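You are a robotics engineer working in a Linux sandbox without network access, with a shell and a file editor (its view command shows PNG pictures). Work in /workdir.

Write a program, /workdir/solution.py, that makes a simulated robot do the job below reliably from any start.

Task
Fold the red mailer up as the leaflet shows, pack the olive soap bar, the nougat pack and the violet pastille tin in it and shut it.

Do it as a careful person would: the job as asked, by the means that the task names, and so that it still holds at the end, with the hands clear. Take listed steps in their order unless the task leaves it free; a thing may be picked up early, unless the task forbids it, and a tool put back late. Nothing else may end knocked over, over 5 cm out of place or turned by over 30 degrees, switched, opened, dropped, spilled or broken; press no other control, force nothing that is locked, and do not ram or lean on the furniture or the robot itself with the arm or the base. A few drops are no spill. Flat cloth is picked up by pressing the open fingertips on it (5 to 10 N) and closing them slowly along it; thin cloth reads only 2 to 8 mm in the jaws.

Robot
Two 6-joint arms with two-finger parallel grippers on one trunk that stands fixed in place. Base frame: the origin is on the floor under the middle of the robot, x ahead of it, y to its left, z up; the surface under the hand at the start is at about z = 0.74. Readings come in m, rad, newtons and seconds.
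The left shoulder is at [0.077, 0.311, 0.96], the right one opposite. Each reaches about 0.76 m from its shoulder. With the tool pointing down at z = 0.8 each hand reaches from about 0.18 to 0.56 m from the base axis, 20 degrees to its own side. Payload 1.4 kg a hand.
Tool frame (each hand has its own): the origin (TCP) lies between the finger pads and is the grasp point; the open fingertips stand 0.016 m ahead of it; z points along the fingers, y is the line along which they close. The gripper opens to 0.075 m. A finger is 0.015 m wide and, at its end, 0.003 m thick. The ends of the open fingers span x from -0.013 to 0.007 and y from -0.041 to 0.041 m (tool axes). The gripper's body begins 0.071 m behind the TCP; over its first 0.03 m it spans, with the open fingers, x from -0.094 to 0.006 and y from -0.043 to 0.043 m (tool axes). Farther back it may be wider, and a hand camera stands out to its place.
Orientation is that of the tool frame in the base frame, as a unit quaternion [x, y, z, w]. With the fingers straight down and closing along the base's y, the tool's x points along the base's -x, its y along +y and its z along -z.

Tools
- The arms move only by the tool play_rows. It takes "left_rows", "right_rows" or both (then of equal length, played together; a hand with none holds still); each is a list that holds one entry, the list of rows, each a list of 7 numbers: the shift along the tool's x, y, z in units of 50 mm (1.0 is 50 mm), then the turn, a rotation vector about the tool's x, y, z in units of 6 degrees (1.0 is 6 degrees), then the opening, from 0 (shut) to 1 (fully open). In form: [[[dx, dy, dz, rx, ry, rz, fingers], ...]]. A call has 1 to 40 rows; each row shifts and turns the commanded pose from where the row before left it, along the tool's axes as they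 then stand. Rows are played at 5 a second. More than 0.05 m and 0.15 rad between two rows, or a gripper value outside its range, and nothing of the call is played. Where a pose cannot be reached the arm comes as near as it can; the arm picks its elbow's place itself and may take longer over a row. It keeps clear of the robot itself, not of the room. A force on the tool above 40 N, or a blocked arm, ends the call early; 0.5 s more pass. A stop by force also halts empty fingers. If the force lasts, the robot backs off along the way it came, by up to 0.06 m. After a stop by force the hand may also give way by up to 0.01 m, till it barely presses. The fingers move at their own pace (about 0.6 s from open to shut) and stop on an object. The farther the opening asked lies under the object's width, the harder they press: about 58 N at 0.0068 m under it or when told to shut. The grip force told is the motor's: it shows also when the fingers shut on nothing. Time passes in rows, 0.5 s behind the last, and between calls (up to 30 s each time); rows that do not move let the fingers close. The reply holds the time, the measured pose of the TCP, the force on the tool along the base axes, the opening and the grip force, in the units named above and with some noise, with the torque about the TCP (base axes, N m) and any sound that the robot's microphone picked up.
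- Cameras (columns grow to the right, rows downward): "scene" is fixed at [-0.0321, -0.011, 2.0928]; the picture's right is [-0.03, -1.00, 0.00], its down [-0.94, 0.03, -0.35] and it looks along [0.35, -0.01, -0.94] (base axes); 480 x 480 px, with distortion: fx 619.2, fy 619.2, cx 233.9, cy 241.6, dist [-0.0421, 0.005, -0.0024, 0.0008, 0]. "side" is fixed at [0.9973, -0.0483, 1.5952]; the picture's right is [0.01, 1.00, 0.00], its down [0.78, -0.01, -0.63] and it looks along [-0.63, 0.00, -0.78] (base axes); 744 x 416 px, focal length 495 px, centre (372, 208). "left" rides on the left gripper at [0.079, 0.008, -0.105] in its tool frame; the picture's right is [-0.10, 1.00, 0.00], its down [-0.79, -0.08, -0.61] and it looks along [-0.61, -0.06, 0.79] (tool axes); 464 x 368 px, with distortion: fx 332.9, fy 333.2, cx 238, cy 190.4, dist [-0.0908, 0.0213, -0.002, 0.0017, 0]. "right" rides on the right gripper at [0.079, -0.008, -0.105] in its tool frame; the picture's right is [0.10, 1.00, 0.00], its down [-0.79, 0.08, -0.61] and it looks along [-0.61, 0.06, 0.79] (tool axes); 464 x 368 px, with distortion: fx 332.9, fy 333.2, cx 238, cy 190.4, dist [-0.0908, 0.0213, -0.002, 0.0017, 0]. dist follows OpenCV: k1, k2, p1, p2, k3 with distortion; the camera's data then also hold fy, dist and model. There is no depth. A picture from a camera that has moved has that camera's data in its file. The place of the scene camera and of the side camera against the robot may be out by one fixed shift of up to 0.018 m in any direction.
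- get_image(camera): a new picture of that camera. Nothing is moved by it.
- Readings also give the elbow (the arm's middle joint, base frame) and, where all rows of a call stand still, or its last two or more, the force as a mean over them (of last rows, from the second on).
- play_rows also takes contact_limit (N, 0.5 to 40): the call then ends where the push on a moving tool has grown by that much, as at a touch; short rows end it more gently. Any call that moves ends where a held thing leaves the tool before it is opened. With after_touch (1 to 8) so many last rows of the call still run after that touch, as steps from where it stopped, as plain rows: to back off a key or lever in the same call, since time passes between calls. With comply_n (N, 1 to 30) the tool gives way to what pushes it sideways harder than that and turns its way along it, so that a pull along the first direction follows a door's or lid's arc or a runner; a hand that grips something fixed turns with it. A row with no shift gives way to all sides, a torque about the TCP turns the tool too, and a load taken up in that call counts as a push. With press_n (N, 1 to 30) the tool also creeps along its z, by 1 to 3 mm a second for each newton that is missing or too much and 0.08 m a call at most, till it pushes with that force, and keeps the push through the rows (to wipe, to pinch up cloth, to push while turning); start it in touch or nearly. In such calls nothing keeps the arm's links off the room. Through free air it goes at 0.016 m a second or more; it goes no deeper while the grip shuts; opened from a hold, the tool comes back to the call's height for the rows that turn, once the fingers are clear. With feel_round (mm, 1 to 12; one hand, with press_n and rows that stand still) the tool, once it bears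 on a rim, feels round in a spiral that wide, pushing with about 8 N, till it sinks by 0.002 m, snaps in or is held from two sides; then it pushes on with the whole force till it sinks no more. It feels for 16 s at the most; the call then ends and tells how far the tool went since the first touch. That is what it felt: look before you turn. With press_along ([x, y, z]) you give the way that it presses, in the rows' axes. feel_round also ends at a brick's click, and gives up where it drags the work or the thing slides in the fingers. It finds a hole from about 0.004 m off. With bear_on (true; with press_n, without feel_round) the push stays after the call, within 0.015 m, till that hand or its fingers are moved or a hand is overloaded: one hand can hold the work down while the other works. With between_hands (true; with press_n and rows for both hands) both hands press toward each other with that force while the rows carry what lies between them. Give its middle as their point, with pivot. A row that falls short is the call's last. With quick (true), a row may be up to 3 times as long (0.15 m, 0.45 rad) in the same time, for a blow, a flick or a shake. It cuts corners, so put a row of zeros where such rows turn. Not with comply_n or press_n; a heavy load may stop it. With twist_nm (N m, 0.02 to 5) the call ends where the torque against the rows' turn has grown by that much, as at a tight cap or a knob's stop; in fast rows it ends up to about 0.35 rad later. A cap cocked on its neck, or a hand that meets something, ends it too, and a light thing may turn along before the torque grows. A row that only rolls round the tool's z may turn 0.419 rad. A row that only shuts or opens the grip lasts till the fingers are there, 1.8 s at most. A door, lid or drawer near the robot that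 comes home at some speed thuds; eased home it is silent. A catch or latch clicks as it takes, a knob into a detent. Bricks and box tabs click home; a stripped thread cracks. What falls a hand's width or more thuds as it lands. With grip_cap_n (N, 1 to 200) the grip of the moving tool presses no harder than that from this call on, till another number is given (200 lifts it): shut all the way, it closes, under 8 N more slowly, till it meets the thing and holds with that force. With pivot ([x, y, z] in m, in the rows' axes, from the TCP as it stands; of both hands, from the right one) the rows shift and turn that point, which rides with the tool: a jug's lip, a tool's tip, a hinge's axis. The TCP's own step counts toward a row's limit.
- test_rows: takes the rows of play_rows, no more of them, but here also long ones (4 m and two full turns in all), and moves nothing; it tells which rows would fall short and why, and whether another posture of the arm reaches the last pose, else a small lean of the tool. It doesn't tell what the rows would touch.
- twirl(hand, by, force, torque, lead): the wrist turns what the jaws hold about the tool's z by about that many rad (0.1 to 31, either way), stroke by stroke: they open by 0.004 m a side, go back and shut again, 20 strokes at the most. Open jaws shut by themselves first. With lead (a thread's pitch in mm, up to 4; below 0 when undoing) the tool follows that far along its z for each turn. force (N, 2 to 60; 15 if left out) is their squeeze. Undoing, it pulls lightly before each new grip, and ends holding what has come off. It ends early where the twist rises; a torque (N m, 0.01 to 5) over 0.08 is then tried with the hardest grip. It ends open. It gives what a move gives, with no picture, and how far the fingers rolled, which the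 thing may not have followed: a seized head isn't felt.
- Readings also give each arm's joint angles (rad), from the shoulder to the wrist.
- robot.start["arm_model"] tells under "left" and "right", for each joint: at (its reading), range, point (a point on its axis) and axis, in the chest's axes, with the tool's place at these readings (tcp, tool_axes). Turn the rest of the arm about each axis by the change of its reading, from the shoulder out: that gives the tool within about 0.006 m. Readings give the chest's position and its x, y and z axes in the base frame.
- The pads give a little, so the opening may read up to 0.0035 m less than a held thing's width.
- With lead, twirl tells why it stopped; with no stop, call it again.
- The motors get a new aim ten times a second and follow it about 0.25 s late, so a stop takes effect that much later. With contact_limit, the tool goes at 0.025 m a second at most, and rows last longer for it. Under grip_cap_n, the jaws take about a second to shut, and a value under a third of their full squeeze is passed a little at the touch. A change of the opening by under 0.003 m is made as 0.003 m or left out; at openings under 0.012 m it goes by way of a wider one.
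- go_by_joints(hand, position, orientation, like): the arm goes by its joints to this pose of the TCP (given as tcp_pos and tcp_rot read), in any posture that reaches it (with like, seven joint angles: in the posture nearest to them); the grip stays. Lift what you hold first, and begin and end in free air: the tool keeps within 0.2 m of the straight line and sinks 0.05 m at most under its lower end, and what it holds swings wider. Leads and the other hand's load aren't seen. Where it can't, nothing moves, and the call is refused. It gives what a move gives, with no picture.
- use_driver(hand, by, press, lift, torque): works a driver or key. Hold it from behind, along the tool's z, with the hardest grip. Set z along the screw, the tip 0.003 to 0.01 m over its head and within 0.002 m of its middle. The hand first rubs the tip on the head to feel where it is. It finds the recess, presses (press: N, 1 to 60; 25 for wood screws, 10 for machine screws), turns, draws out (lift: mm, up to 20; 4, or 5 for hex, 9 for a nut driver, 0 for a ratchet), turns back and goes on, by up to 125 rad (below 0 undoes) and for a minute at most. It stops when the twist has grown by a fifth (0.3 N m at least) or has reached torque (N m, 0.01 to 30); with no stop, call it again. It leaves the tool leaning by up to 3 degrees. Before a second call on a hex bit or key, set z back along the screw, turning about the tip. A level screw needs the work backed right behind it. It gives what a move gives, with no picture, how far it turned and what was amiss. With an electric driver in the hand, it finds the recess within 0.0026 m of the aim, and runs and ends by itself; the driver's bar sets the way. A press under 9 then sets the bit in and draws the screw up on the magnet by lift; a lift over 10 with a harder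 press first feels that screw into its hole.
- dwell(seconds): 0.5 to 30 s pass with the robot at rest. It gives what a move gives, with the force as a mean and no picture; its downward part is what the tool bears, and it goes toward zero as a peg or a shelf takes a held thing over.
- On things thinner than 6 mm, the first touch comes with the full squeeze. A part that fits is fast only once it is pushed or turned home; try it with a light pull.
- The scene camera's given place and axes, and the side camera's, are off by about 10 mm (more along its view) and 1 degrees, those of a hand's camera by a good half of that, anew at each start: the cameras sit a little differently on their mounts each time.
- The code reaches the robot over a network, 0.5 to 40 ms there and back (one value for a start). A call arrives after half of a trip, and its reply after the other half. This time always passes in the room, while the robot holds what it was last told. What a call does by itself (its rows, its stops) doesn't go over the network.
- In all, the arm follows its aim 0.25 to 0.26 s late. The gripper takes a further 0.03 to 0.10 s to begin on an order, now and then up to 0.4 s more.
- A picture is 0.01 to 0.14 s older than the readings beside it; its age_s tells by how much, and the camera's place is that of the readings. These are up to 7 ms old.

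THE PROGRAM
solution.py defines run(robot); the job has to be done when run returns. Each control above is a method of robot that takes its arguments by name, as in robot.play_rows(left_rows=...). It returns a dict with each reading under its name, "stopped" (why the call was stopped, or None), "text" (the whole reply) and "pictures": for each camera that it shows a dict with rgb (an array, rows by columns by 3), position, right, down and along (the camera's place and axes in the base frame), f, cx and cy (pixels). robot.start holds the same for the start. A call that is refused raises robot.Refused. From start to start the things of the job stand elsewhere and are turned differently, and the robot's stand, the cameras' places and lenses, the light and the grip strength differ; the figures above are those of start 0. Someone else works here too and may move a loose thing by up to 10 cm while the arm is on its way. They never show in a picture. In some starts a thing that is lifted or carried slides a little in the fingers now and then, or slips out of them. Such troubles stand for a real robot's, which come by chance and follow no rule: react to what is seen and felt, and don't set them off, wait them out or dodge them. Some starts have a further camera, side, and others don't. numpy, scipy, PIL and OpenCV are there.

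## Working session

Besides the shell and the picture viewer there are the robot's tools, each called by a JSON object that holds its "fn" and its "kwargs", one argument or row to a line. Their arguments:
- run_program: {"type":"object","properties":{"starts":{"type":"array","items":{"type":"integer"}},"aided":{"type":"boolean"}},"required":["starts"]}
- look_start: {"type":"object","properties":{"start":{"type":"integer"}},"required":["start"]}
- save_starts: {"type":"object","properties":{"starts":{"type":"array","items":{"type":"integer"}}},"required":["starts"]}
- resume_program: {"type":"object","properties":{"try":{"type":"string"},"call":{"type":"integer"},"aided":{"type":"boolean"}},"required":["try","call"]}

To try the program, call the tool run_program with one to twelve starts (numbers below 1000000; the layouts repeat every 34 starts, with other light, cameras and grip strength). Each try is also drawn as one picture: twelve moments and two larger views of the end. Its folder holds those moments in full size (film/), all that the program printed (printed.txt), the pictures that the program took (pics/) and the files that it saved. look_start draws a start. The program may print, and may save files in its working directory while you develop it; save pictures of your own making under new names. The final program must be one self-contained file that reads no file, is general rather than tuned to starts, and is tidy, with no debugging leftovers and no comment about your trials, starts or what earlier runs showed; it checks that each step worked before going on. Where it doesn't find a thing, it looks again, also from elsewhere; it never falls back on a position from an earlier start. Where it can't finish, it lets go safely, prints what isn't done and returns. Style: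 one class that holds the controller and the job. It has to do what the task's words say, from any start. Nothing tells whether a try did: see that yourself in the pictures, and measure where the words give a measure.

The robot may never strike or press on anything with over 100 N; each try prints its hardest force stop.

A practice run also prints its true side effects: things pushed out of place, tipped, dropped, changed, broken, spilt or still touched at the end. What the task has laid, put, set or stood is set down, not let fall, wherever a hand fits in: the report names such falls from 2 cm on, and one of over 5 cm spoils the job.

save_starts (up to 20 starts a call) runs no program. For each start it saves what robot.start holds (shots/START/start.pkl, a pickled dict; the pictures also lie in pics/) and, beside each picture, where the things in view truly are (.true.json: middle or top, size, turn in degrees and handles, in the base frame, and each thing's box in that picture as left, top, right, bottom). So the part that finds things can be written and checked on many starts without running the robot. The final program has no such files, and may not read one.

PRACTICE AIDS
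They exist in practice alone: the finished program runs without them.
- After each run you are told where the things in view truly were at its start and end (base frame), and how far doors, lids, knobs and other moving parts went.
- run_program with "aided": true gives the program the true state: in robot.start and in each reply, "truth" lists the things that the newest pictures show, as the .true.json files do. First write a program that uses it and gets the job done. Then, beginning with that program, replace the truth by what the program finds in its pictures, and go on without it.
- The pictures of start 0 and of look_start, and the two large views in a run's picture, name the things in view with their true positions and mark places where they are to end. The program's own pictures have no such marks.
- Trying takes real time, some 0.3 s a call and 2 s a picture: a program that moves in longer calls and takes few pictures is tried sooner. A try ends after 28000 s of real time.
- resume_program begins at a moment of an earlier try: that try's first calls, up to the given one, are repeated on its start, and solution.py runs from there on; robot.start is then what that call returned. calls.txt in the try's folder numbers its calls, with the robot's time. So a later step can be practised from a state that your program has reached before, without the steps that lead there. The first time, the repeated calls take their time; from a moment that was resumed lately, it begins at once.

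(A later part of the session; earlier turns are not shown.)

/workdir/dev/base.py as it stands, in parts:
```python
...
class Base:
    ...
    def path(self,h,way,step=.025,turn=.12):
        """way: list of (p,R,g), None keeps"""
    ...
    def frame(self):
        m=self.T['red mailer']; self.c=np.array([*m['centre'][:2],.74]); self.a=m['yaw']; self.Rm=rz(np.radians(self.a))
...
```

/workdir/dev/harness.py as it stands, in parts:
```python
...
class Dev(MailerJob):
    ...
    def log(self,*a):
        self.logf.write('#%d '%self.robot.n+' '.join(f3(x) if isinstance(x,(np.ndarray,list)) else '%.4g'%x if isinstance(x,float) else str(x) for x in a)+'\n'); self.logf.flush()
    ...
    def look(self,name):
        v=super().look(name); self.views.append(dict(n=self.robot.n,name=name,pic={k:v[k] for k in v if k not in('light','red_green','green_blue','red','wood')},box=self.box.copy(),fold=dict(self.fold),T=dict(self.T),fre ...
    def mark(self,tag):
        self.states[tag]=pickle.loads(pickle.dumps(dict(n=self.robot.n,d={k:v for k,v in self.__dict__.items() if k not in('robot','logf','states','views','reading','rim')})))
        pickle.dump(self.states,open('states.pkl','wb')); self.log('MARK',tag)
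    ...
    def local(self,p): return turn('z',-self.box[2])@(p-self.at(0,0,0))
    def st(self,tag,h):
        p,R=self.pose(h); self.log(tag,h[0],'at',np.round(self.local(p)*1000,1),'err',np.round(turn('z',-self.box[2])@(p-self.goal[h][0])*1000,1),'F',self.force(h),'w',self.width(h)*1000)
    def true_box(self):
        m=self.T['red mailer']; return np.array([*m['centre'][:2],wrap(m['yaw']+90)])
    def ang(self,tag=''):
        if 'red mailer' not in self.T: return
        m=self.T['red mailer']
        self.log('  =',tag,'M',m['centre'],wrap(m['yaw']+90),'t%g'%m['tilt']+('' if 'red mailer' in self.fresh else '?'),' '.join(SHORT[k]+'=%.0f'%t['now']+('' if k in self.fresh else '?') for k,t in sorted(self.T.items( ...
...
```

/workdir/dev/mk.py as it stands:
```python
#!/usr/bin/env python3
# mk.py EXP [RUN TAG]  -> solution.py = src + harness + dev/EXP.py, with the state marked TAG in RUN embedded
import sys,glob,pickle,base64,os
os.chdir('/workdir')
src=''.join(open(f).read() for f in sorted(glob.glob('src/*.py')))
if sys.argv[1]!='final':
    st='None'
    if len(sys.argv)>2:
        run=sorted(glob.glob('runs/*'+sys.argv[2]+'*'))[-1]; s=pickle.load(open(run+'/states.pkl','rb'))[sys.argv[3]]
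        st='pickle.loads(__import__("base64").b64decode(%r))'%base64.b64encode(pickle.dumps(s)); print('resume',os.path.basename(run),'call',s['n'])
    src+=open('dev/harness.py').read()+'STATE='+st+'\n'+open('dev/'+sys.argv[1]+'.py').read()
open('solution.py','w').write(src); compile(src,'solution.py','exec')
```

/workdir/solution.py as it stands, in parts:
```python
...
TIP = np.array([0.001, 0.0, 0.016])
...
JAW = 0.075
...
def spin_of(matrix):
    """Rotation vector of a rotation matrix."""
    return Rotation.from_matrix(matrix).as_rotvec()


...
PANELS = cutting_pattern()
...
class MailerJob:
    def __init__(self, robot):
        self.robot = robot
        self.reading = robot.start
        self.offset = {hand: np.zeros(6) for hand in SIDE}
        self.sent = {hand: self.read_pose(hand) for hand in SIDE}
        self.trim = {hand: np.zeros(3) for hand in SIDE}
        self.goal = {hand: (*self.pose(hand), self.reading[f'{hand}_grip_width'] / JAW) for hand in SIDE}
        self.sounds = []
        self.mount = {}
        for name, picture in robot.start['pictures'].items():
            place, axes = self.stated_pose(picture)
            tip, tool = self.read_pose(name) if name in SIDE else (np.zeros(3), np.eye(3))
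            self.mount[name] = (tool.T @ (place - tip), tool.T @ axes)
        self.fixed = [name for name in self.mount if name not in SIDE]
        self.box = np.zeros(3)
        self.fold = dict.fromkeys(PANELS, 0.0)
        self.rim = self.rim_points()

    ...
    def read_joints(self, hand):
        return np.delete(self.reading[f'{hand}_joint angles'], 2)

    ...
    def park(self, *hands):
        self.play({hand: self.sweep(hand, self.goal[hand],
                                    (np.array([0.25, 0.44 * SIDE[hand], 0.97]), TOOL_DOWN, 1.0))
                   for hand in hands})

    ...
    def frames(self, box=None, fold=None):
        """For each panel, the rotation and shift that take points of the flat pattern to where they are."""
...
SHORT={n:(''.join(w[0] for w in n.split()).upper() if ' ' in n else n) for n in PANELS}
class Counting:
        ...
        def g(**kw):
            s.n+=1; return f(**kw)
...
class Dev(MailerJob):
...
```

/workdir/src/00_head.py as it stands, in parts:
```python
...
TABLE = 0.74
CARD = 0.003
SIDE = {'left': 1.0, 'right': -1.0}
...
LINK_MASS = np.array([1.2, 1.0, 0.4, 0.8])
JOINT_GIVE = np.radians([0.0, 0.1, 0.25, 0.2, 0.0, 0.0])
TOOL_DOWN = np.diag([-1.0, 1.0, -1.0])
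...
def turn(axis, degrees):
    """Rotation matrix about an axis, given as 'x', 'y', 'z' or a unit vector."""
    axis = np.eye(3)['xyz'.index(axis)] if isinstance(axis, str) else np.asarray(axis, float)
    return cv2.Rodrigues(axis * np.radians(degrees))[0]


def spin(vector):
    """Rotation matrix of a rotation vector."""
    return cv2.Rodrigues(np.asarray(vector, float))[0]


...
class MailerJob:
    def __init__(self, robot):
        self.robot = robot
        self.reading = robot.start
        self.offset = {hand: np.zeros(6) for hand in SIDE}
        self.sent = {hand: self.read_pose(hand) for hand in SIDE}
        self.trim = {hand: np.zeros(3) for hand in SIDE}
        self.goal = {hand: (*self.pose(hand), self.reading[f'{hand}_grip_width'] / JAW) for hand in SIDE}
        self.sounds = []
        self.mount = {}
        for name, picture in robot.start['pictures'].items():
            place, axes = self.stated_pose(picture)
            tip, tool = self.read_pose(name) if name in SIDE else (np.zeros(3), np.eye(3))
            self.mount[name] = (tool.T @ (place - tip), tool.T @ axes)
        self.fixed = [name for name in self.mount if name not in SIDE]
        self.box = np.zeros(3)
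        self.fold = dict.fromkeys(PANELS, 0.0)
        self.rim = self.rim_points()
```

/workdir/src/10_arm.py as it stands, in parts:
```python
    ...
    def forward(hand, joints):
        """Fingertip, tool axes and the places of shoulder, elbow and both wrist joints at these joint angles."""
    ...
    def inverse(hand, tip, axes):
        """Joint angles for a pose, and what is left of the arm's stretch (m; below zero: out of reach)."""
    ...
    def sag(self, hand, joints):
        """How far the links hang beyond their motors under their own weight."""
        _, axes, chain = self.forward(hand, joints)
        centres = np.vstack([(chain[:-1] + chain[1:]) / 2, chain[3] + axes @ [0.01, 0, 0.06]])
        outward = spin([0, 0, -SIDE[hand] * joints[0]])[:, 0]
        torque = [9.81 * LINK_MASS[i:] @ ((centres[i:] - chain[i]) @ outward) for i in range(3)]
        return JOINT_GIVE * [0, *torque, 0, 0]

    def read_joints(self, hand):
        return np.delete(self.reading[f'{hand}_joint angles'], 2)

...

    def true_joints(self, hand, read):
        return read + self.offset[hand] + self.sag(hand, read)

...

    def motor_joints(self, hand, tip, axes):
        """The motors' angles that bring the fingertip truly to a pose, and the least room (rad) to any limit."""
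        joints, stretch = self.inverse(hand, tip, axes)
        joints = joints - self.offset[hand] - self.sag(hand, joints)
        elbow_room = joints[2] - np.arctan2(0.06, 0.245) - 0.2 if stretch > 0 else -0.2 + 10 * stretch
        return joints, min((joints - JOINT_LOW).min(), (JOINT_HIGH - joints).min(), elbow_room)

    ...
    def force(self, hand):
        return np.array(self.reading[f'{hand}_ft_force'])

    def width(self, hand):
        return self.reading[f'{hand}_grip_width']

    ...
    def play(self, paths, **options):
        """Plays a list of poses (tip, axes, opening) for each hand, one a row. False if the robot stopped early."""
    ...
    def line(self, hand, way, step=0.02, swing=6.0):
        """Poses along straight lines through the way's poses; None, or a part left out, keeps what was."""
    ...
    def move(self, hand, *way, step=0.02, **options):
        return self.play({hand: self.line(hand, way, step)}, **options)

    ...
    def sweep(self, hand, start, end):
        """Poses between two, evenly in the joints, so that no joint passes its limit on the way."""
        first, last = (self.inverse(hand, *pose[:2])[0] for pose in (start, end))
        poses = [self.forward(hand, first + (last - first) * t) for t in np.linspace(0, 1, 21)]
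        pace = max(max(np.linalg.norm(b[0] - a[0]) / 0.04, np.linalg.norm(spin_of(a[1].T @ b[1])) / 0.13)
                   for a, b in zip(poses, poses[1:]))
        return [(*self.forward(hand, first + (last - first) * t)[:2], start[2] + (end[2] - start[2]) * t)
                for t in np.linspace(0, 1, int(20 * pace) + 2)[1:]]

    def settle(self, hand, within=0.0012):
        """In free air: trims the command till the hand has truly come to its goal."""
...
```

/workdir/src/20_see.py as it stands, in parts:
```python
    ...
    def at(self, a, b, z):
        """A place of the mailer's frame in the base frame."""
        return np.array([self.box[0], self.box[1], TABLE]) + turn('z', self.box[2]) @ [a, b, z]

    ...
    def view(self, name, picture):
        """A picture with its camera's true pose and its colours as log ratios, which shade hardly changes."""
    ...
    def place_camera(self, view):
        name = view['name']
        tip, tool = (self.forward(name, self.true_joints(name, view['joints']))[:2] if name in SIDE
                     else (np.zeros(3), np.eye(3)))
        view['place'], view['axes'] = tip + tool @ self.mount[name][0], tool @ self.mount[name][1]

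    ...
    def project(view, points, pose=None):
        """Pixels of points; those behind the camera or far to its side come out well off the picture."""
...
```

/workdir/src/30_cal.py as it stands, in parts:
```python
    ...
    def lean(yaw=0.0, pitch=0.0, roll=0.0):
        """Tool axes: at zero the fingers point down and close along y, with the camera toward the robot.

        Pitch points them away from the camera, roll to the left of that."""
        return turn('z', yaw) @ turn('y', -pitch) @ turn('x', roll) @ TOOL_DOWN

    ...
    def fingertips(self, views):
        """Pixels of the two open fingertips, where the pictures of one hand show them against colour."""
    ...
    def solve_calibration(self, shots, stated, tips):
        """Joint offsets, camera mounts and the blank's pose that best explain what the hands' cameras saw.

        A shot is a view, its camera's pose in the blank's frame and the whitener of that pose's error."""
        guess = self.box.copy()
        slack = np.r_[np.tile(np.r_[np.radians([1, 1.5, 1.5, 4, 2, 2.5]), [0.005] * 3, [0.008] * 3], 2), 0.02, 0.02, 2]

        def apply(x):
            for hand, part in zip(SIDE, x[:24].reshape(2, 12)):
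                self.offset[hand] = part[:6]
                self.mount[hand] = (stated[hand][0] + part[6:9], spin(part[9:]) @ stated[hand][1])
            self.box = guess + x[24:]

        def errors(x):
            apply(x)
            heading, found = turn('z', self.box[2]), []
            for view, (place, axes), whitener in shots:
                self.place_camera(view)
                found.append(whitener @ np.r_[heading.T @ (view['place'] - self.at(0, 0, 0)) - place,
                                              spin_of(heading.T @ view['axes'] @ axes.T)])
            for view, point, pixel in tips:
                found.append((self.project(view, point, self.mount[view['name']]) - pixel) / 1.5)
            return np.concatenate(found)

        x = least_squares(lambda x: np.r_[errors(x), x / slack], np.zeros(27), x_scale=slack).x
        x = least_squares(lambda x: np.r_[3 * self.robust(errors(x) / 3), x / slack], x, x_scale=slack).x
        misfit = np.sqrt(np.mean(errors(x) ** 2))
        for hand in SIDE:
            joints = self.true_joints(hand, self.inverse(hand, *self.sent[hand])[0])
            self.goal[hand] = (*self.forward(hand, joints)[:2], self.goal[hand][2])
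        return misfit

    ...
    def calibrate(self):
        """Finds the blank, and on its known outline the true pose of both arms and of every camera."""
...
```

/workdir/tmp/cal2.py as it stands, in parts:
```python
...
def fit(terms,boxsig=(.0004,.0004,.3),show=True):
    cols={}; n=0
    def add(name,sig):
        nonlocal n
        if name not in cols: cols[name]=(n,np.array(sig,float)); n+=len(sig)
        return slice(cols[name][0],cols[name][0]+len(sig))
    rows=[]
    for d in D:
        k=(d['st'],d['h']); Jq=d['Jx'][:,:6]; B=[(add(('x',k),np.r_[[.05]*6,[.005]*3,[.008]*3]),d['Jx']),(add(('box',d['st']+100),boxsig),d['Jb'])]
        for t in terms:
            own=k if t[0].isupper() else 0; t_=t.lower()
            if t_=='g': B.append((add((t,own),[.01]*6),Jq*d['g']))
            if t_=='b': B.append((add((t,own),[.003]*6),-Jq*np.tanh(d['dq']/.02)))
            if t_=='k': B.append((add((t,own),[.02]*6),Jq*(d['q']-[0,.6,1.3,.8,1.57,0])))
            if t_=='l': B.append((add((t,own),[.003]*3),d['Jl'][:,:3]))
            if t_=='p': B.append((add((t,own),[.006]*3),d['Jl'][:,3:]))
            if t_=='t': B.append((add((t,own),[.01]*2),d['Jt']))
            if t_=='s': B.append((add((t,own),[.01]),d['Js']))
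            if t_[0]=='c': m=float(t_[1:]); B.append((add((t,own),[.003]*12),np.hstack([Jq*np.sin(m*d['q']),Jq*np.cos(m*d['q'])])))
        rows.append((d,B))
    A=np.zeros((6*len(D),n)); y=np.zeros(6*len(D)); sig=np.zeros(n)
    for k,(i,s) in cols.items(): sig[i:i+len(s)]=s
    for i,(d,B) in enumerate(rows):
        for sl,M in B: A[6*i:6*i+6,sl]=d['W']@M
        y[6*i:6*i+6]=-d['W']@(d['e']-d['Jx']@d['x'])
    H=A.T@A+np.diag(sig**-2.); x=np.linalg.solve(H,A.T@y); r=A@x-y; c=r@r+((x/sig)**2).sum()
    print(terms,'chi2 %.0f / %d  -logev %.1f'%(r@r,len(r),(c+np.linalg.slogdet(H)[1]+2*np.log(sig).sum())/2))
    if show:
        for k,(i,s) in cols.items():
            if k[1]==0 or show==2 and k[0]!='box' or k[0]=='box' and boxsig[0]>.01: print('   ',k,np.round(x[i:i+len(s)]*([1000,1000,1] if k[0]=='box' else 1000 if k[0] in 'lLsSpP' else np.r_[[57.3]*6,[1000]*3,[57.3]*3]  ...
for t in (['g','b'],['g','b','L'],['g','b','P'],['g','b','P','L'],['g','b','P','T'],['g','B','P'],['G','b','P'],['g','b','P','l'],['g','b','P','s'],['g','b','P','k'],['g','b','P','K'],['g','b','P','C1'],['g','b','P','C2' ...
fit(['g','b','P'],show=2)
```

```bash
cd /workdir; python3 - <<'E'
s=open('tmp/cal2.py').read()
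a=s.index("for t in (['g','b'],['g','b','L']")
s=s[:a].replace("[.006]*3),d['Jl'][:,3:]","[.012]*3),d['Jl'][:,3:]").replace("[.01]*2),d['Jt']","[.02]*2),d['Jt']").replace("    if show:","    fit.x={k:x[i:i+len(s)] for k,(i,s) in cols.items()}\n    if show:")+'''
for t in (['g','b','P','T'],['g','P','T'],['g','B','P','T'],['G','b','P','T'],['g','b','P','T','l'],['g','b','P','T','L'],['g','b','P','T','s'],['g','b','P','T','k'],['g','b','P','T','C1'],['g','b','P','T','C2']): fit(t,show=0)
fit(['g','b','P','T'],show=1); X=fit.x
for k in keys:
    x,P,T=X['x',k],X['P',k],X['T',k]; h=k[1]; E=[]
    for p in ([.3,.2,.8],[.3,0,.8],[.45,.3,.8],[.45,0,.8],[.4,.15,.8],[.35,.3,.95],[.45,-.15,.76]):
        p=np.array(p)*[1,SIDE[h],1]; q=J.inverse(h,p,TOOL_DOWN)[0]; tip,_,ch=J.forward(h,q+x[:6]+X['g',0]*J.sag(h,q)); E.append(tip+P*[1,SIDE[h],1]+np.cross([*T,0],tip-ch[0])-p)
    print(k,'off',np.round(np.degrees(x[:6]),1),'P',np.round(P*1000,1),'T',np.round(np.degrees(T),1),'tip err',np.round(np.mean(E,0)*1000),np.round(np.std(E,0)*1000))
'''
open('tmp/cal2.py','w').write(s)
E
python3 tmp/cal2.py
```

```text
['g', 'b', 'P', 'T'] chi2 543 / 786  -logev 732.3
['g', 'P', 'T'] chi2 648 / 786  -logev 768.5
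['g', 'B', 'P', 'T'] chi2 517 / 786  -logev 781.0
['G', 'b', 'P', 'T'] chi2 529 / 786  -logev 763.6
['g', 'b', 'P', 'T', 'l'] chi2 538 / 786  -logev 734.6
['g', 'b', 'P', 'T', 'L'] chi2 532 / 786  -logev 747.2
['g', 'b', 'P', 'T', 's'] chi2 539 / 786  -logev 732.8
['g', 'b', 'P', 'T', 'k'] chi2 533 / 786  -logev 744.1
['g', 'b', 'P', 'T', 'C1'] chi2 499 / 786  -logev 752.3
['g', 'b', 'P', 'T', 'C2'] chi2 469 / 786  -logev 767.4
['g', 'b', 'P', 'T'] chi2 543 / 786  -logev 732.3
    ('g', 0) [0.0, 0.06, 0.07, 0.39, 0.0, 0.0]
    ('b', 0) [0.08, 0.06, 0.02, 0.01, 0.04, 0.01]
(0, 'left') off [-0.4 -0.   0.3 -0.3 -0.8 -2.6] P [-0.8 -1.8  3.4] T [ 0.4 -0.7] tip err [-11.  12.  -1.] [22. 24.  5.]
(0, 'right') off [-0.8 -0.2 -0.6 -4.4 -1.3  1. ] P [-22.9  -0.6   2.5] T [-0.1 -0.5] tip err [-12.  -2.   0.] [23. 22.  4.]
(6, 'left') off [-0.4 -0.1 -0.2  6.  -0.7  2. ] P [20.2  2.4 -2.2] T [ 0.4 -0.6] tip err [-11.  22.   1.] [20. 29.  5.]
(6, 'right') off [ 0.3 -0.2 -0.3 -2.9  1.1 -0.3] P [-13.9  -0.4   0.4] T [-0.1 -0.6] tip err [-11.  -6.  -2.] [23. 22.  4.]
(13, 'left') off [ 0.2 -0.9 -0.6 -3.5 -0.4  2.1] P [-14.7   3.3   1.9] T [0.3 0.3] tip err [-10.   3.  -1.] [25. 21.  4.]
(13, 'right') off [-0.1 -0.1  0.2 -0.5  1.2  0.5] P [-3.3 -6.9  0.9] T [-0.3 -0.6] tip err [-10.  -7.  -3.] [21. 23.  5.]
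(22, 'left') off [ 0.1 -1.  -0.3 -1.7 -0.1  1.9] P [-8.8  2.5 -0.7] T [ 0.4 -0.1] tip err [-10.   7.  -1.] [23. 22.  4.]
(22, 'right') off [ 0.3 -0.8  0.1  1.5  1.2 -2.1] P [ 6.3 -3.6 -2.9] T [-0.2 -0.3] tip err [ -9. -13.  -2.] [22. 24.  4.]
```

```bash
cd /workdir; python3 - <<'E'
s=open('tmp/cal2.py').read()
a=s.index("for t in (['g','b','P','T'],")
s=s[:a]+'''
fit(['g','b','P','T'],show=1); X=fit.x
for p0 in ([.3,.3,.8],[.4,.3,.8],[.3,.3,.95],[.3,.15,.8],[.4,.15,.8],[.4,.15,.95],[.4,0,.8],[.5,.3,.8]):
    E=[]
    for k in keys:
        x,P,T=X['x',k],X['P',k],X['T',k]; h=k[1]
        p=np.array(p0)*[1,SIDE[h],1]; q=J.inverse(h,p,TOOL_DOWN)[0]; tip,_,ch=J.forward(h,q+x[:6]+X['g',0]*J.sag(h,q)); E.append((tip+P*[1,SIDE[h],1]+np.cross([*T,0],tip-ch[0])-p)*[1,SIDE[h],1])
    print(p0,np.round(np.mean(E,0)*1000,1),np.round(np.std(E,0)*1000,1))
'''
open('tmp/cal2.py','w').write(s)
E
python3 tmp/cal2.py
```

```text
['g', 'b', 'P', 'T'] chi2 543 / 786  -logev 732.3
    ('g', 0) [0.0, 0.06, 0.07, 0.39, 0.0, 0.0]
    ('b', 0) [0.08, 0.06, 0.02, 0.01, 0.04, 0.01]
[0.3, 0.3, 0.8] [-0.3  0.3  1.9] [2.8 1.4 1.5]
[0.4, 0.3, 0.8] [-0.9  0.4  1.7] [2.6 1.2 1.4]
[0.3, 0.3, 0.95] [-1.7 -0.4  1.8] [2.3 1.4 1.5]
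[0.3, 0.15, 0.8] [-0.7 -1.1  1.1] [1.2 7.5 1.4]
[0.4, 0.15, 0.8] [-1.  -0.5  0.7] [1.4 6.  1.3]
[0.4, 0.15, 0.95] [-1.6 -1.4  0.7] [1.3 5.6 1.4]
[0.4, 0, 0.8] [-1.5 -0.8 -1.1] [1.7 9.7 1.4]
[0.5, 0.3, 0.8] [-1.4  0.6  0.9] [2.4 1.3 1.4]
```

```bash
cd /workdir; python3 - <<'E'
s=open('src/00_head.py').read()
s=s.replace("[0.0, 0.1, 0.25, 0.2, 0.0, 0.0]","[0.0, 0.06, 0.1, 0.35, 0.0, 0.0]")
s=s.replace("        self.sent = {","        self.base = {hand: (np.zeros(3), np.eye(3)) for hand in SIDE}\n        self.sent = {")
open('src/00_head.py','w').write(s)
s=open('src/10_arm.py').read()
a=s.index('    def true_joints'); b=s.index('    def motor_joints')
s=s[:a]+'''    def true_pose(self, hand, joints):
        """The fingertip's true pose at these angles of the motors."""
        tip, axes, _ = self.forward(hand, joints + self.offset[hand] + self.sag(hand, joints))
        shift, tilt = self.base[hand]
        return shift + tilt @ tip, tilt @ axes

    def pose(self, hand):
        return self.true_pose(hand, self.read_joints(hand))

'''+s[b:]
s=s.replace("        joints, stretch = self.inverse(hand, tip, axes)\n","        shift, tilt = self.base[hand]\n        joints, stretch = self.inverse(hand, tilt.T @ (tip - shift), tilt.T @ axes)\n")
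s=s.replace("first, last = (self.inverse(hand, *pose[:2])[0] for pose in (start, end))","first, last = (self.motor_joints(hand, *pose[:2])[0] for pose in (start, end))")
s=s.replace("poses = [self.forward(hand, first + (last - first) * t) for","poses = [self.true_pose(hand, first + (last - first) * t) for").replace("(*self.forward(hand, first + (last - first) * t)[:2], start[2]","(*self.true_pose(hand, first + (last - first) * t), start[2]")
open('src/10_arm.py','w').write(s)
s=open('src/20_see.py').read()
s=s.replace("""(self.forward(name, self.true_joints(name, view['joints']))[:2] if name in SIDE
                     else (np.zeros(3), np.eye(3)))""","self.true_pose(name, view['joints']) if name in SIDE else (np.zeros(3), np.eye(3))")
open('src/20_see.py','w').write(s)
s=open('src/30_cal.py').read()
a=s.index("        slack = np.r_[np.tile"); b=s.index("        def errors(x):")
s=s[:a]+'''        arm = np.r_[np.radians([0.6, 0.6, 0.6, 4, 1.5, 2.5]), [0.005] * 3, [0.007] * 3, [0.003] * 3, [0.008] * 2]
        slack = np.r_[arm, arm, 0.03, 0.03, 3]

        def apply(x):
            for hand, part in zip(SIDE, x[:-3].reshape(2, -1)):
                self.offset[hand] = part[:6]
                self.mount[hand] = (stated[hand][0] + part[6:9], spin(part[9:12]) @ stated[hand][1])
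                # The readings are about right straight ahead of the shoulder, whatever the joints' offsets.
                ahead = np.array([0.35, 0.3 * SIDE[hand], 0.85])
                tilt = spin([*part[15:], 0])
                tip = self.forward(hand, self.inverse(hand, ahead, TOOL_DOWN)[0] + part[:6])[0]
                self.base[hand] = (ahead + part[12:15] - tilt @ tip, tilt)
            self.box = guess + x[-3:]

'''+s[b:]
s=s.replace("np.zeros(27), x_scale","np.zeros(len(slack)), x_scale")
s=s.replace("""            joints = self.true_joints(hand, self.inverse(hand, *self.sent[hand])[0])
            self.goal[hand] = (*self.forward(hand, joints)[:2], self.goal[hand][2])""","""            self.goal[hand] = (*self.true_pose(hand, self.inverse(hand, *self.sent[hand])[0]), self.goal[hand][2])""")
open('src/30_cal.py','w').write(s)
s=open('dev/harness.py').read()
s=s.replace("(self.true_joints(h,self.read_joints(h)),self.width(h))","(self.read_joints(h),self.pose(h),self.width(h))")
open('dev/harness.py','w').write(s)
E
dev/mk.py x1; cat > tmp/t2.py <<'E'
import sys,pickle,time; sys.path.insert(0,'/workdir'); import os; os.chdir('/workdir/tmp')
from solution import *
class R: pass
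D=pickle.load(open('ds.pkl','rb')); o=pickle.load(open('top.pkl','rb'))
for run,st in(('014',6),('014',0),('013',13)):
    r=R(); r.start=pickle.load(open(f'../shots/{st}/start.pkl','rb')); J=MailerJob(r); A=[d for d in D if d['st']==st and d['run']==run]; J.box=A[0]['box']+[.01,-.015,2]
    shots=[(dict(name=d['h'],joints=d['q']),d['pose'],d['W']) for d in A]; tips=[]
    V=pickle.load(open(f'../runs/{run}_start{st}/views.pkl','rb'))
    for h in SIDE:
        vs=[J.view(h,{k:x for k,x in v['pic'].items() if k not in('name','joints','place','axes')}) for v in V if v['name']==h]; tips+=[(vs[0],*t) for t in J.fingertips(vs)]
    stated=dict(J.mount); t=time.time(); m=J.solve_calibration(shots,stated,tips); print(st,'misfit %.2f'%m,np.round(J.box-A[0]['box'],4),'%.1fs'%(time.time()-t),[np.round(J.project(v,p,J.mount[v['name']])-px,1).tolist() for v,p,px in tips])
    for h in SIDE:
        E=[]
        for d in D:
            if d['st']==st and d['h']==h and d['run']=='012':
                tip,tool=J.true_pose(h,d['q']); H=turn('z',J.box[2]); cp,cR=d['pose']; mt,mR=J.mount[h]
                E.append(H.T@(tip-J.at(0,0,0))-(cp-cR@mR.T@mt))
        if E: print('   ',h,np.round(np.mean(E,0)*1000,1),np.round(np.std(E,0)*1000,1),np.round(np.abs(E).max(0)*1000,1))
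E
python3 tmp/t2.py
```

```text
6 misfit 0.57 [-1.600e-03 -1.000e-04 -3.912e-01] 1.3s [[0.8, -0.0], [-0.4, 0.6], [0.4, -0.3], [-0.9, -0.8]]
    left [-0.8 -0.2 -0.5] [0.7 1.  0.5] [2.  2.  1.4]
    right [0.3 0.4 0.1] [0.6 0.6 0.7] [1.2 1.6 1.3]
0 misfit 0.82 [-0.003  -0.0012  0.1674] 1.6s [[-0.6, 0.4], [-1.2, -0.1], [0.5, -0.7], [-0.1, 0.4]]
    left [-0.4 -0.1 -0.3] [1.1 0.5 0.9] [2.5 1.1 2.6]
    right [ 0.3 -0.1  0.2] [0.7 0.8 0.5] [1.7 1.6 0.9]
13 misfit 0.68 [-0.0031  0.      0.3884] 1.3s [[0.6, -0.2], [-1.9, -0.7], [1.2, -0.3], [-1.1, -0.6]]
```

```bash
cd /workdir
cat >> src/10_arm.py <<'E'
    def travel(self, hand, pose, height=0.13, approach=0.03):
        """Up to a clear height, across, and down to a pose."""
        tip, axes, opening = self.goal[hand]
        raised = (np.array([tip[0], tip[1], max(tip[2], TABLE + height)]), axes, opening)
        over = (np.array([pose[0][0], pose[0][1], max(pose[0][2], TABLE + height)]), pose[1], pose[2])
        path = self.line(hand, [raised], approach) + self.sweep(hand, raised, over)
        self.goal[hand] = over
        self.play({hand: path + self.line(hand, [pose], approach)})

    def aim(self, yaw=0.0, pitch=0.0, roll=0.0):
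        """Tool axes as lean gives them, in the mailer's frame."""
        return self.lean(yaw + self.box[2], pitch, roll)

    def hold(self, hand, a, b, axes, z=CARD, depth=0.022):
        """Presses the shut fingers on the card; the arm's give makes that about ten newtons."""
        self.travel(hand, (self.at(a, b, z + 0.012), axes, 0.0))
        self.settle(hand, 0.003)
        self.move(hand, (self.at(a, b, z - depth),), step=0.006)

E
cat > dev/x2.py <<'E'
def experiment(J):
    J.calibrate(); J.mark('cal'); J.look('scene')
    J.hold('right',0,-.05,J.aim(0,10)); J.st('hold','right'); J.mark('held')
    h='left'; edge=.2238; first=True
    for roll,depth,zp in [(30,.018,-.004),(30,.010,-.004),(30,.018,-.010),(15,.018,-.004),(15,.010,-.004),(15,.018,-.010),(5,.018,-.004),(5,.010,-.004),(5,.018,-.010),(45,.018,-.004),(45,.010,-.010)]:
        R=J.aim(0,0,-roll); off=R@[0,.0375,0]; low=np.sin(np.radians(roll))*.0025
        m=J.true_box(); e=edge+(m[1]-J.box[1])
        P=lambda b,z:(J.at(0,b,z+low)-off,R,1.0)
        if first: J.travel(h,P(e+.008,.008)); first=False
        else: J.move(h,P(e+.012,.02),P(e+.008,.008))
        J.settle(h)
        J.move(h,P(e+.008,zp),P(e-depth,zp),step=.004); p=J.local(J.pose(h)[0]+J.pose(h)[1]@[0,.0375,0]); F=J.force(h)
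        J.move(h,P(e-depth,.018),step=.003); p2=J.local(J.pose(h)[0]+J.pose(h)[1]@[0,.0375,0])
        J.log(roll,depth,zp,'pushed',np.round((p[1:]-[e,0])*1000,1),F,'lifted',np.round((p2[1:]-[e,0])*1000,1),J.force(h)); J.ang()
        J.move(h,P(e-depth/2,.004),P(e+.012,.006),step=.006)
E
dev/mk.py x2
```

```text
(no output)
```

{"fn": "run_program", "kwargs": {
  "starts": [6],
  "aided": true
}}

```text
start 6: the program ran to its end; ended at 169 s after 98 calls; force stops 0; side effects: gift mailer is still touched; picture: runs/015_start6/film.png
truly, at the start (base frame, m): red mailer middle [0.417, -0.08, 0.741], turned -90.0 degrees; olive soap bar middle [0.566, 0.16, 0.748], turned -23.0 degrees; red mailer inside top [0.421, -0.08, 0.743], turned -90.0 degrees; nougat pack middle [0.536, -0.344, 0.748], turned -64.0 degrees; violet pastille tin middle [0.382, 0.238, 0.748], turned -32.0 degrees; red mailer right front ear middle [0.333, -0.194, 0.741], turned to -0.0 degrees (shut 90.0, open 0.0); red mailer front wall middle [0.332, -0.08, 0.741], turned to 0.0 degrees (shut 90.0, open 0.0); red mailer left front ear middle [0.333, 0.034, 0.741], turned to -0.0 degrees (shut 90.0, open 0.0); red mailer right outer wall middle [0.417, -0.205, 0.741], turned to -0.0 degrees (shut 90.0, open 0.0); red mailer right wall top middle [0.417, -0.24, 0.741], turned to 0.0 degrees (shut 90.0, open 0.0); red mailer left wall top middle [0.417, 0.08, 0.741], turned to 0.0 degrees (shut 90.0, open 0.0); red mailer left inner wall middle [0.417, 0.114, 0.741], turned to 0.0 degrees (shut 90.0, open 0.0); red mailer left outer wall middle [0.417, 0.045, 0.741], turned to -0.0 degrees (shut 90.0, open 0.0); red mailer right inner wall middle [0.417, -0.274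, 0.741], turned to 0.0 degrees (shut 90.0, open 0.0); red mailer right back ear middle [0.501, -0.194, 0.741], turned to 0.0 degrees (shut 90.0, open 0.0); red mailer back wall middle [0.503, -0.08, 0.741], turned to -0.0 degrees (shut 90.0, open 0.0)
truly, at the end (base frame, m): red mailer middle [0.418, -0.081, 0.741], turned -90.0 degrees; olive soap bar middle [0.566, 0.16, 0.748], turned -23.0 degrees; red mailer inside top [0.422, -0.081, 0.743], turned -90.0 degrees; nougat pack middle [0.536, -0.344, 0.748], turned -64.0 degrees; violet pastille tin middle [0.382, 0.238, 0.748], turned -32.0 degrees; red mailer left inner wall middle [0.417, 0.113, 0.744], turned to 1.3 degrees (shut 90.0, open 0.0); red mailer left wall top middle [0.417, 0.079, 0.742], turned to 1.3 degrees (shut 90.0, open 0.0); red mailer right outer wall middle [0.418, -0.206, 0.742], turned to 0.0 degrees (shut 90.0, open 0.0); red mailer front wall middle [0.332, -0.081, 0.742], turned to 0.0 degrees (shut 90.0, open 0.0); red mailer left outer wall middle [0.417, 0.044, 0.742], turned to 0.8 degrees (shut 90.0, open 0.0); red mailer back wall middle [0.503, -0.081, 0.741], turned to -0.0 degrees (shut 90.0, open 0.0); red mailer right front ear middle [0.334, -0.195, 0.742], turned to 0.0 degrees (shut 90.0, open 0.0); red mailer right back ear middle [0.502, -0.194, 0.742], turned to 0.0 degrees (shut 90.0, open 0.0); red mailer right wall top middle [0.418, -0.241, 0.742], turned to -0.0 degrees (shut 90.0, open 0.0); red mailer left front ear middle [0.333, 0.033, 0.742], turned to 0.0 degrees (shut 90.0, open 0.0); red mailer left back ear middle [0.501, 0.033, 0.742], turned to 0.0 degrees (shut 90.0, open 0.0)
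truly, parts that move: red mailer right front ear turns from 90 (shut) to 0 (open) degrees: -0 at the start, -0 to -0 on the way, 0 at the end; red mailer front wall turns from 90 (shut) to 0 (open) degrees: 0 at the start, 0 to 0 on the way, 0 at the end; red mailer left front ear turns from 90 (shut) to 0 (open) degrees: -0 at the start, -0 to -0 on the way, 0 at the end; red mailer right outer wall turns from 90 (shut) to 0 (open) degrees: -0 at the start, -0 to -0 on the way, 0 at the end; red mailer right wall top turns from 90 (shut) to 0 (open) degrees: 0 at the start, 0 to 0 on the way, -0 at the end; red mailer left wall top turns from 90 (shut) to 0 (open) degrees: 0 at the start, 0 to 3.6 on the way, 1.3 at the end; red mailer left inner wall turns from 90 (shut) to 0 (open) degrees: 0 at the start, 0 to 3.2 on the way, 1.3 at the end; red mailer left outer wall turns from 90 (shut) to 0 (open) degrees: -0 at the start, -0 to 5.6 on the way, 0.8 at the end
```

```bash
cd /workdir; dev/lg
```

```text
== runs/015_start6
#31 MARK cal
#35 hold r at [.5 -50 4.4] err [.5 -0 23.4] F [-3.9 -1.6 13] w 0
#35 MARK held
#38 30 .018 -.004 pushed [-1.9 1.6] [1 4.4 4.2] lifted [-2.9 13] [1.4 3 -1.3]
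#38 = M [.417 -.08 .741] 0 t0 LI=2 LO=2 LT=2
#44 30 .01 -.004 pushed [-1.5 1.8] [-3.6 3.2 5.4] lifted [-2.8 14.6] [3 1.9 -.9]
#44 = M [.417 -.08 .741] 0 t0 LI=2 LO=4 LT=2
#50 30 .018 -.01 pushed [4 .5] [-1.7 7.5 9.2] lifted [-4.7 13.1] [3.4 .3 -4.1]
#50 = M [.417 -.081 .741] 0 t0 LI=2 LO=4 LT=2
#56 15 .018 -.004 pushed [-2.5 1.1] [-3.4 5.2 2.7] lifted [-3.4 12.1] [5.7 .8 -1.5]
#56 = M [.417 -.081 .741] 0 t0 LI=2 LO=4 LT=2
#60 15 .01 -.004 pushed [.3 1.3] [-.4 2.5 3.1] lifted [-2 11.4] [.7 .9 -1.3]
#60 = M [.417 -.081 .741] 0 t0 LI=2 LO=4 LT=2
#67 15 .018 -.01 pushed [2.1 .4] [-2.3 5.4 4.5] lifted [-4.1 18.1] [6.4 -.4 -2.2]
#67 = M [.417 -.081 .741] 0 t0 LI=3 LO=6 LT=4
#74 5 .018 -.004 pushed [-1.2 .4] [-2.1 3.1 3.8] lifted [-2 11.2] [-.3 1.9 -1.2]
#74 = M [.417 -.081 .741] 0 t0 LI=2 LO=4 LT=2
#81 5 .01 -.004 pushed [-1.1 1.5] [-2.4 3.6 .1] lifted [-2.4 17.1] [.9 1.5 -.6]
#81 = M [.417 -.081 .741] 0 t0 LI=2 LO=6 LT=3
#88 5 .018 -.01 pushed [-1.7 -.4] [-1.8 4.9 4.8] lifted [-2.5 14.8] [.5 2.7 -1]
#88 = M [.417 -.081 .741] 0 t0 LI=2 LO=5 LT=3
#93 45 .018 -.004 pushed [-7.1 2.6] [-.8 5.5 4.6] lifted [-8.1 11.5] [1.4 1.9 -1.4]
#93 = M [.418 -.081 .741] 0 t0 LI=2 LO=4 LT=3
#97 45 .01 -.01 pushed [4.5 1.7] [-3.8 7.5 8.9] lifted [-5.4 13.9] [.6 .1 -.2]
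#97 = M [.418 -.081 .741] 0 t0 LI=2 LO=5 LT=2
```

```bash
cd /workdir
cat > src/15_hand.py <<'E'
    # ------------------------------------------------------------------ the hand's shape

    @staticmethod
    def finger_points(opening):
        """Points on both fingers, in tool axes from between the tips."""
        back = np.arange(0, 0.0661, 0.003)
        wide = np.interp(back, [0, 0.03, 0.048, 0.06, 0.066], [0.01, 0.036, 0.055, 0.075, 0.098])
        thick = np.interp(back, [0, 0.025, 0.05, 0.066], [0.0025, 0.007, 0.014, 0.021])
        return np.array([(0.005 - w * i, side * (opening * JAW / 2 + t * j), -s)
                         for s, w, t in zip(back, wide, thick) for i in np.linspace(0, 1, 5) for j in (0, 1)
                         for side in (-1, 1)])

    @staticmethod
    def body_points():
        """Points on the gripper's body, the wrist and the camera's arm, in tool axes from between the tips."""
        block = itertools.product(np.linspace(-0.095, 0.005, 7), np.linspace(-0.043, 0.043, 6), (-0.075, -0.1, -0.117))
        ring = [(np.cos(t), np.sin(t)) for t in np.arange(8) * np.pi / 4]
        wrist = [(-0.045 + 0.033 * c, 0.033 * s, -z) for c, s in ring for z in (0.135, 0.16, 0.185, 0.21)]
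        arm = [(x, 0.02 * c, -0.135 + 0.02 * s) for c, s in ring for x in (0.0, 0.025, 0.05, 0.075, 0.1)]
        return np.array([*block, *wrist, *arm])

E
cat > dev/fake.py <<'E'
# offline check: executes an experiment on an ideal kinematic robot and prints the least clearances of every call
import sys,pickle,os,numpy as np
sys.path.insert(0,'/workdir'); os.chdir('/workdir/tmp')
import solution as S
from solution import *
from scipy.spatial import cKDTree
class Fake:
    class Refused(Exception): pass
    def __init__(s,st=6):
        s.start=pickle.load(open(f'../shots/{st}/start.pkl','rb')); s.r=dict(s.start); s.r['text']=''; s.J=None
        s.p={h:MailerJob.forward(h,np.delete(s.start[h+'_joint angles'],2))[:2] for h in SIDE}; s.g={h:1. for h in SIDE}; s.worst={}
    def cloud(s,h):
        p,R=s.p[h]; q=MailerJob.inverse(h,p,R)[0]; ch=MailerJob.forward(h,q)[2]
        P=np.vstack([MailerJob.finger_points(s.g[h])[::3],MailerJob.body_points()])@R.T+p
        A=np.vstack([np.linspace(ch[1],ch[2],8),np.linspace(ch[2],ch[3],3)])
        return np.vstack([P,A]),np.r_[np.zeros(len(P)),np.full(len(A),.038)],q
    def check(s):
        C={h:s.cloud(h) for h in SIDE}; w=s.worst
        def m(k,v): w[k]=min(w.get(k,9),v)
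        m('arms',(np.linalg.norm(C['left'][0][:,None]-C['right'][0][None],axis=2)-C['left'][1][:,None]-C['right'][1][None]).min())
        for h,(P,r,q) in C.items():
            d=np.maximum(np.abs(P-[0,0,.845])-[.16,.43,.027],0); m('plat',(np.linalg.norm(d,axis=1)-r).min()); n=len(MailerJob.finger_points(0)[::3])
            m('table',(P[n:,2]-r[n:]).min()-TABLE); m('room_'+h[0],s.J.motor_joints(h,*s.p[h])[1]/10)
            for name,(ax,o) in s.J.frames().items():
                L=(P[n:]-o)@ax; ol=PANELS[name][3][:,:2].astype('f')
                near=np.abs(L[:,2])<.03
                if near.any() and s.J.fold[name]+s.J.fold.get(PANELS[name][0],0)+(s.J.fold['back'] if 'wing' in name or name=='flap' else 0)>5:
                    dd=[np.hypot(max(0,-cv2.pointPolygonTest(ol,(float(l[0]),float(l[1])),True)),l[2]) for l in L[near]]; m('body_%s/%s'%(h[0],SHORT[name]),min(dd))
    def report(s,tag):
        print(tag,' '.join('%s=%.0f'%(k,v*1000) for k,v in s.worst.items() if v<(.012 if k.startswith('body') else .02 if k.startswith('room') else .035))); s.worst={}
    def reply(s):
        for h in SIDE:
            q=MailerJob.inverse(h,*s.p[h])[0]; s.r[h+'_joint angles']=np.insert(q,2,0); s.r[h+'_grip_width']=s.g[h]*JAW
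        return dict(s.r,stopped=None)
    def play_rows(s,**kw):
        n=len((kw.get('left_rows') or kw.get('right_rows'))[0])
        for i in range(n):
            for h in SIDE:
                if h+'_rows' in kw:
                    r=np.array(kw[h+'_rows'][0][i]); p,R=s.p[h]; t=p-R@TIP+R@r[:3]*.05; R=R@spin(np.radians(6*r[3:6])); s.p[h]=(t+R@TIP,R); s.g[h]=r[6]
            if i%2==0 or i==n-1: s.check()
        return s.reply()
    def dwell(s,seconds): return s.reply()
def dry(box,fold={},steps=None):
    F=Fake(); J=Dev(F); F.J=J; J.dry=True; J.box=np.array(box,float); J.fold.update(fold); J.park(*SIDE); F.worst={}
    J.ang=J.st=lambda tag='',*a:F.report(tag); J.mark=lambda t:0; J.look=lambda n:None; J.log=lambda *a:0; J.track=lambda *a,**k:True
    return J
E
cat > src/40_fold.py <<'E'
    # ------------------------------------------------------------------ strokes

    def crease(self, panel, angle):
        """A panel's rotation and shift, as frames gives them, were it folded to this angle."""
        return self.frames(fold={**self.fold, panel: angle})[panel]

    def behind(self, panel, angle, spot, axes, opening=0.0, fingers=(-1, 1)):
        """The pose in which the fingers, their tips at a spot (a, b) of the pattern, touch a panel from outside."""
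        frame, origin = self.crease(panel, angle)
        points = self.finger_points(opening)
        points = points[np.isin(np.sign(points[:, 1] + 1e-9), fingers)]
        points = (points - points[points[:, 2] == 0].mean(axis=0)) @ axes.T @ frame + [*spot, 0]
        over = np.zeros(len(points), bool)
        for name in self.family(panel):
            outline = PANELS[name][3][:, :2].astype('f')
            over |= [cv2.pointPolygonTest(outline, point[:2].tolist(), True) > -0.001 for point in points]
        depth = points[over, 2].max() if over.any() else 0.0
        centre = self.finger_points(opening)
        centre = centre[np.isin(np.sign(centre[:, 1] + 1e-9), fingers) & (centre[:, 2] == 0)].mean(axis=0)
        return origin + frame @ [*spot, -depth - CARD / 2] - axes @ centre, axes, opening

    def family(self, panel):
        """A panel and those that hang on it and still lie in its plane."""
        names = [panel]
        for name, (parent, *_) in PANELS.items():
            if parent in names and abs(self.fold[name]) < 15:
                names.append(name)
        return names

E
cat > dev/x3.py <<'E'
def lift(J,h,panel,edge,inward,R,R2,to,push,zp=-.004,g=0.):
    edge=np.array([*edge,0.]); inward=np.array([*inward,0.])
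    fp=J.finger_points(g); tips=fp[fp[:,2]==0]@R.T; low=-tips[:,2].min(); d=turn('z',J.box[2])@inward; lead=(tips@d).max()
    P=lambda k,z:(J.at(*(edge+inward*(k-lead))[:2],z+low),R,g)
    J.travel(h,P(-.008,.008),height=.03 if J.goal[h][0][2]<.80 else .1); J.settle(h)
    J.move(h,P(-.008,zp),P(push,zp),step=.004); J.st('pushed',h)
    path=[]; rv=spin_of(R.T@R2)
    for a in np.linspace(0,to,int(to/3)+1)[1:]:
        f,o=J.crease(panel,a); path.append((o+f@(edge+inward*(push-lead))+[0,0,low-CARD/2],R@spin(rv*min(1,a/40)),g))
    J.play({h:path}); J.st('lifted',h)
    return P
def experiment(J):
    J.look('scene')
    J.hold('right',0.01,-.01,J.aim(90,30)); J.st('hold','right')
    h='left'
    for roll,push in [(15,.018),(10,.018),(22,.018),(15,.012),(15,.024),(5,.018)]:
        R=J.aim(-90,0,roll); J.log(roll,push)
        P=lift(J,h,'front',(-.1172,.035),(1,0),R,R,12,push); J.ang()
        J.move(h,P(push/2,.004),P(-.012,.006),step=.006); J.box=J.true_box() if not hasattr(J,'dry') else J.box
    R=J.aim(-90,0,15); lift(J,h,'front',(-.1172,.035),(1,0),R,J.aim(-90,0,40),60,.018); J.ang(); J.look('side'); J.look('left')
E
dev/mk.py x3 015_start6 cal; cat > tmp/d.py <<'E'
import sys; sys.path.insert(0,'/workdir/dev'); import fake,solution
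solution.STATE=None; J=fake.dry([.417,-.08,0]); solution.experiment(J)
E
python3 tmp/d.py
```

```text
resume 015_start6 call 31
hold table=34 room_l=20 room_r=20
pushed table=34 room_l=20
lifted table=34
 
pushed table=34
lifted table=34
 
pushed table=34
lifted table=34
 
pushed table=34
lifted table=34
 
pushed table=34
lifted table=34
 
pushed arms=34 table=34
lifted arms=30 table=34
 
pushed arms=34 table=34
lifted plat=30 table=34
 
```

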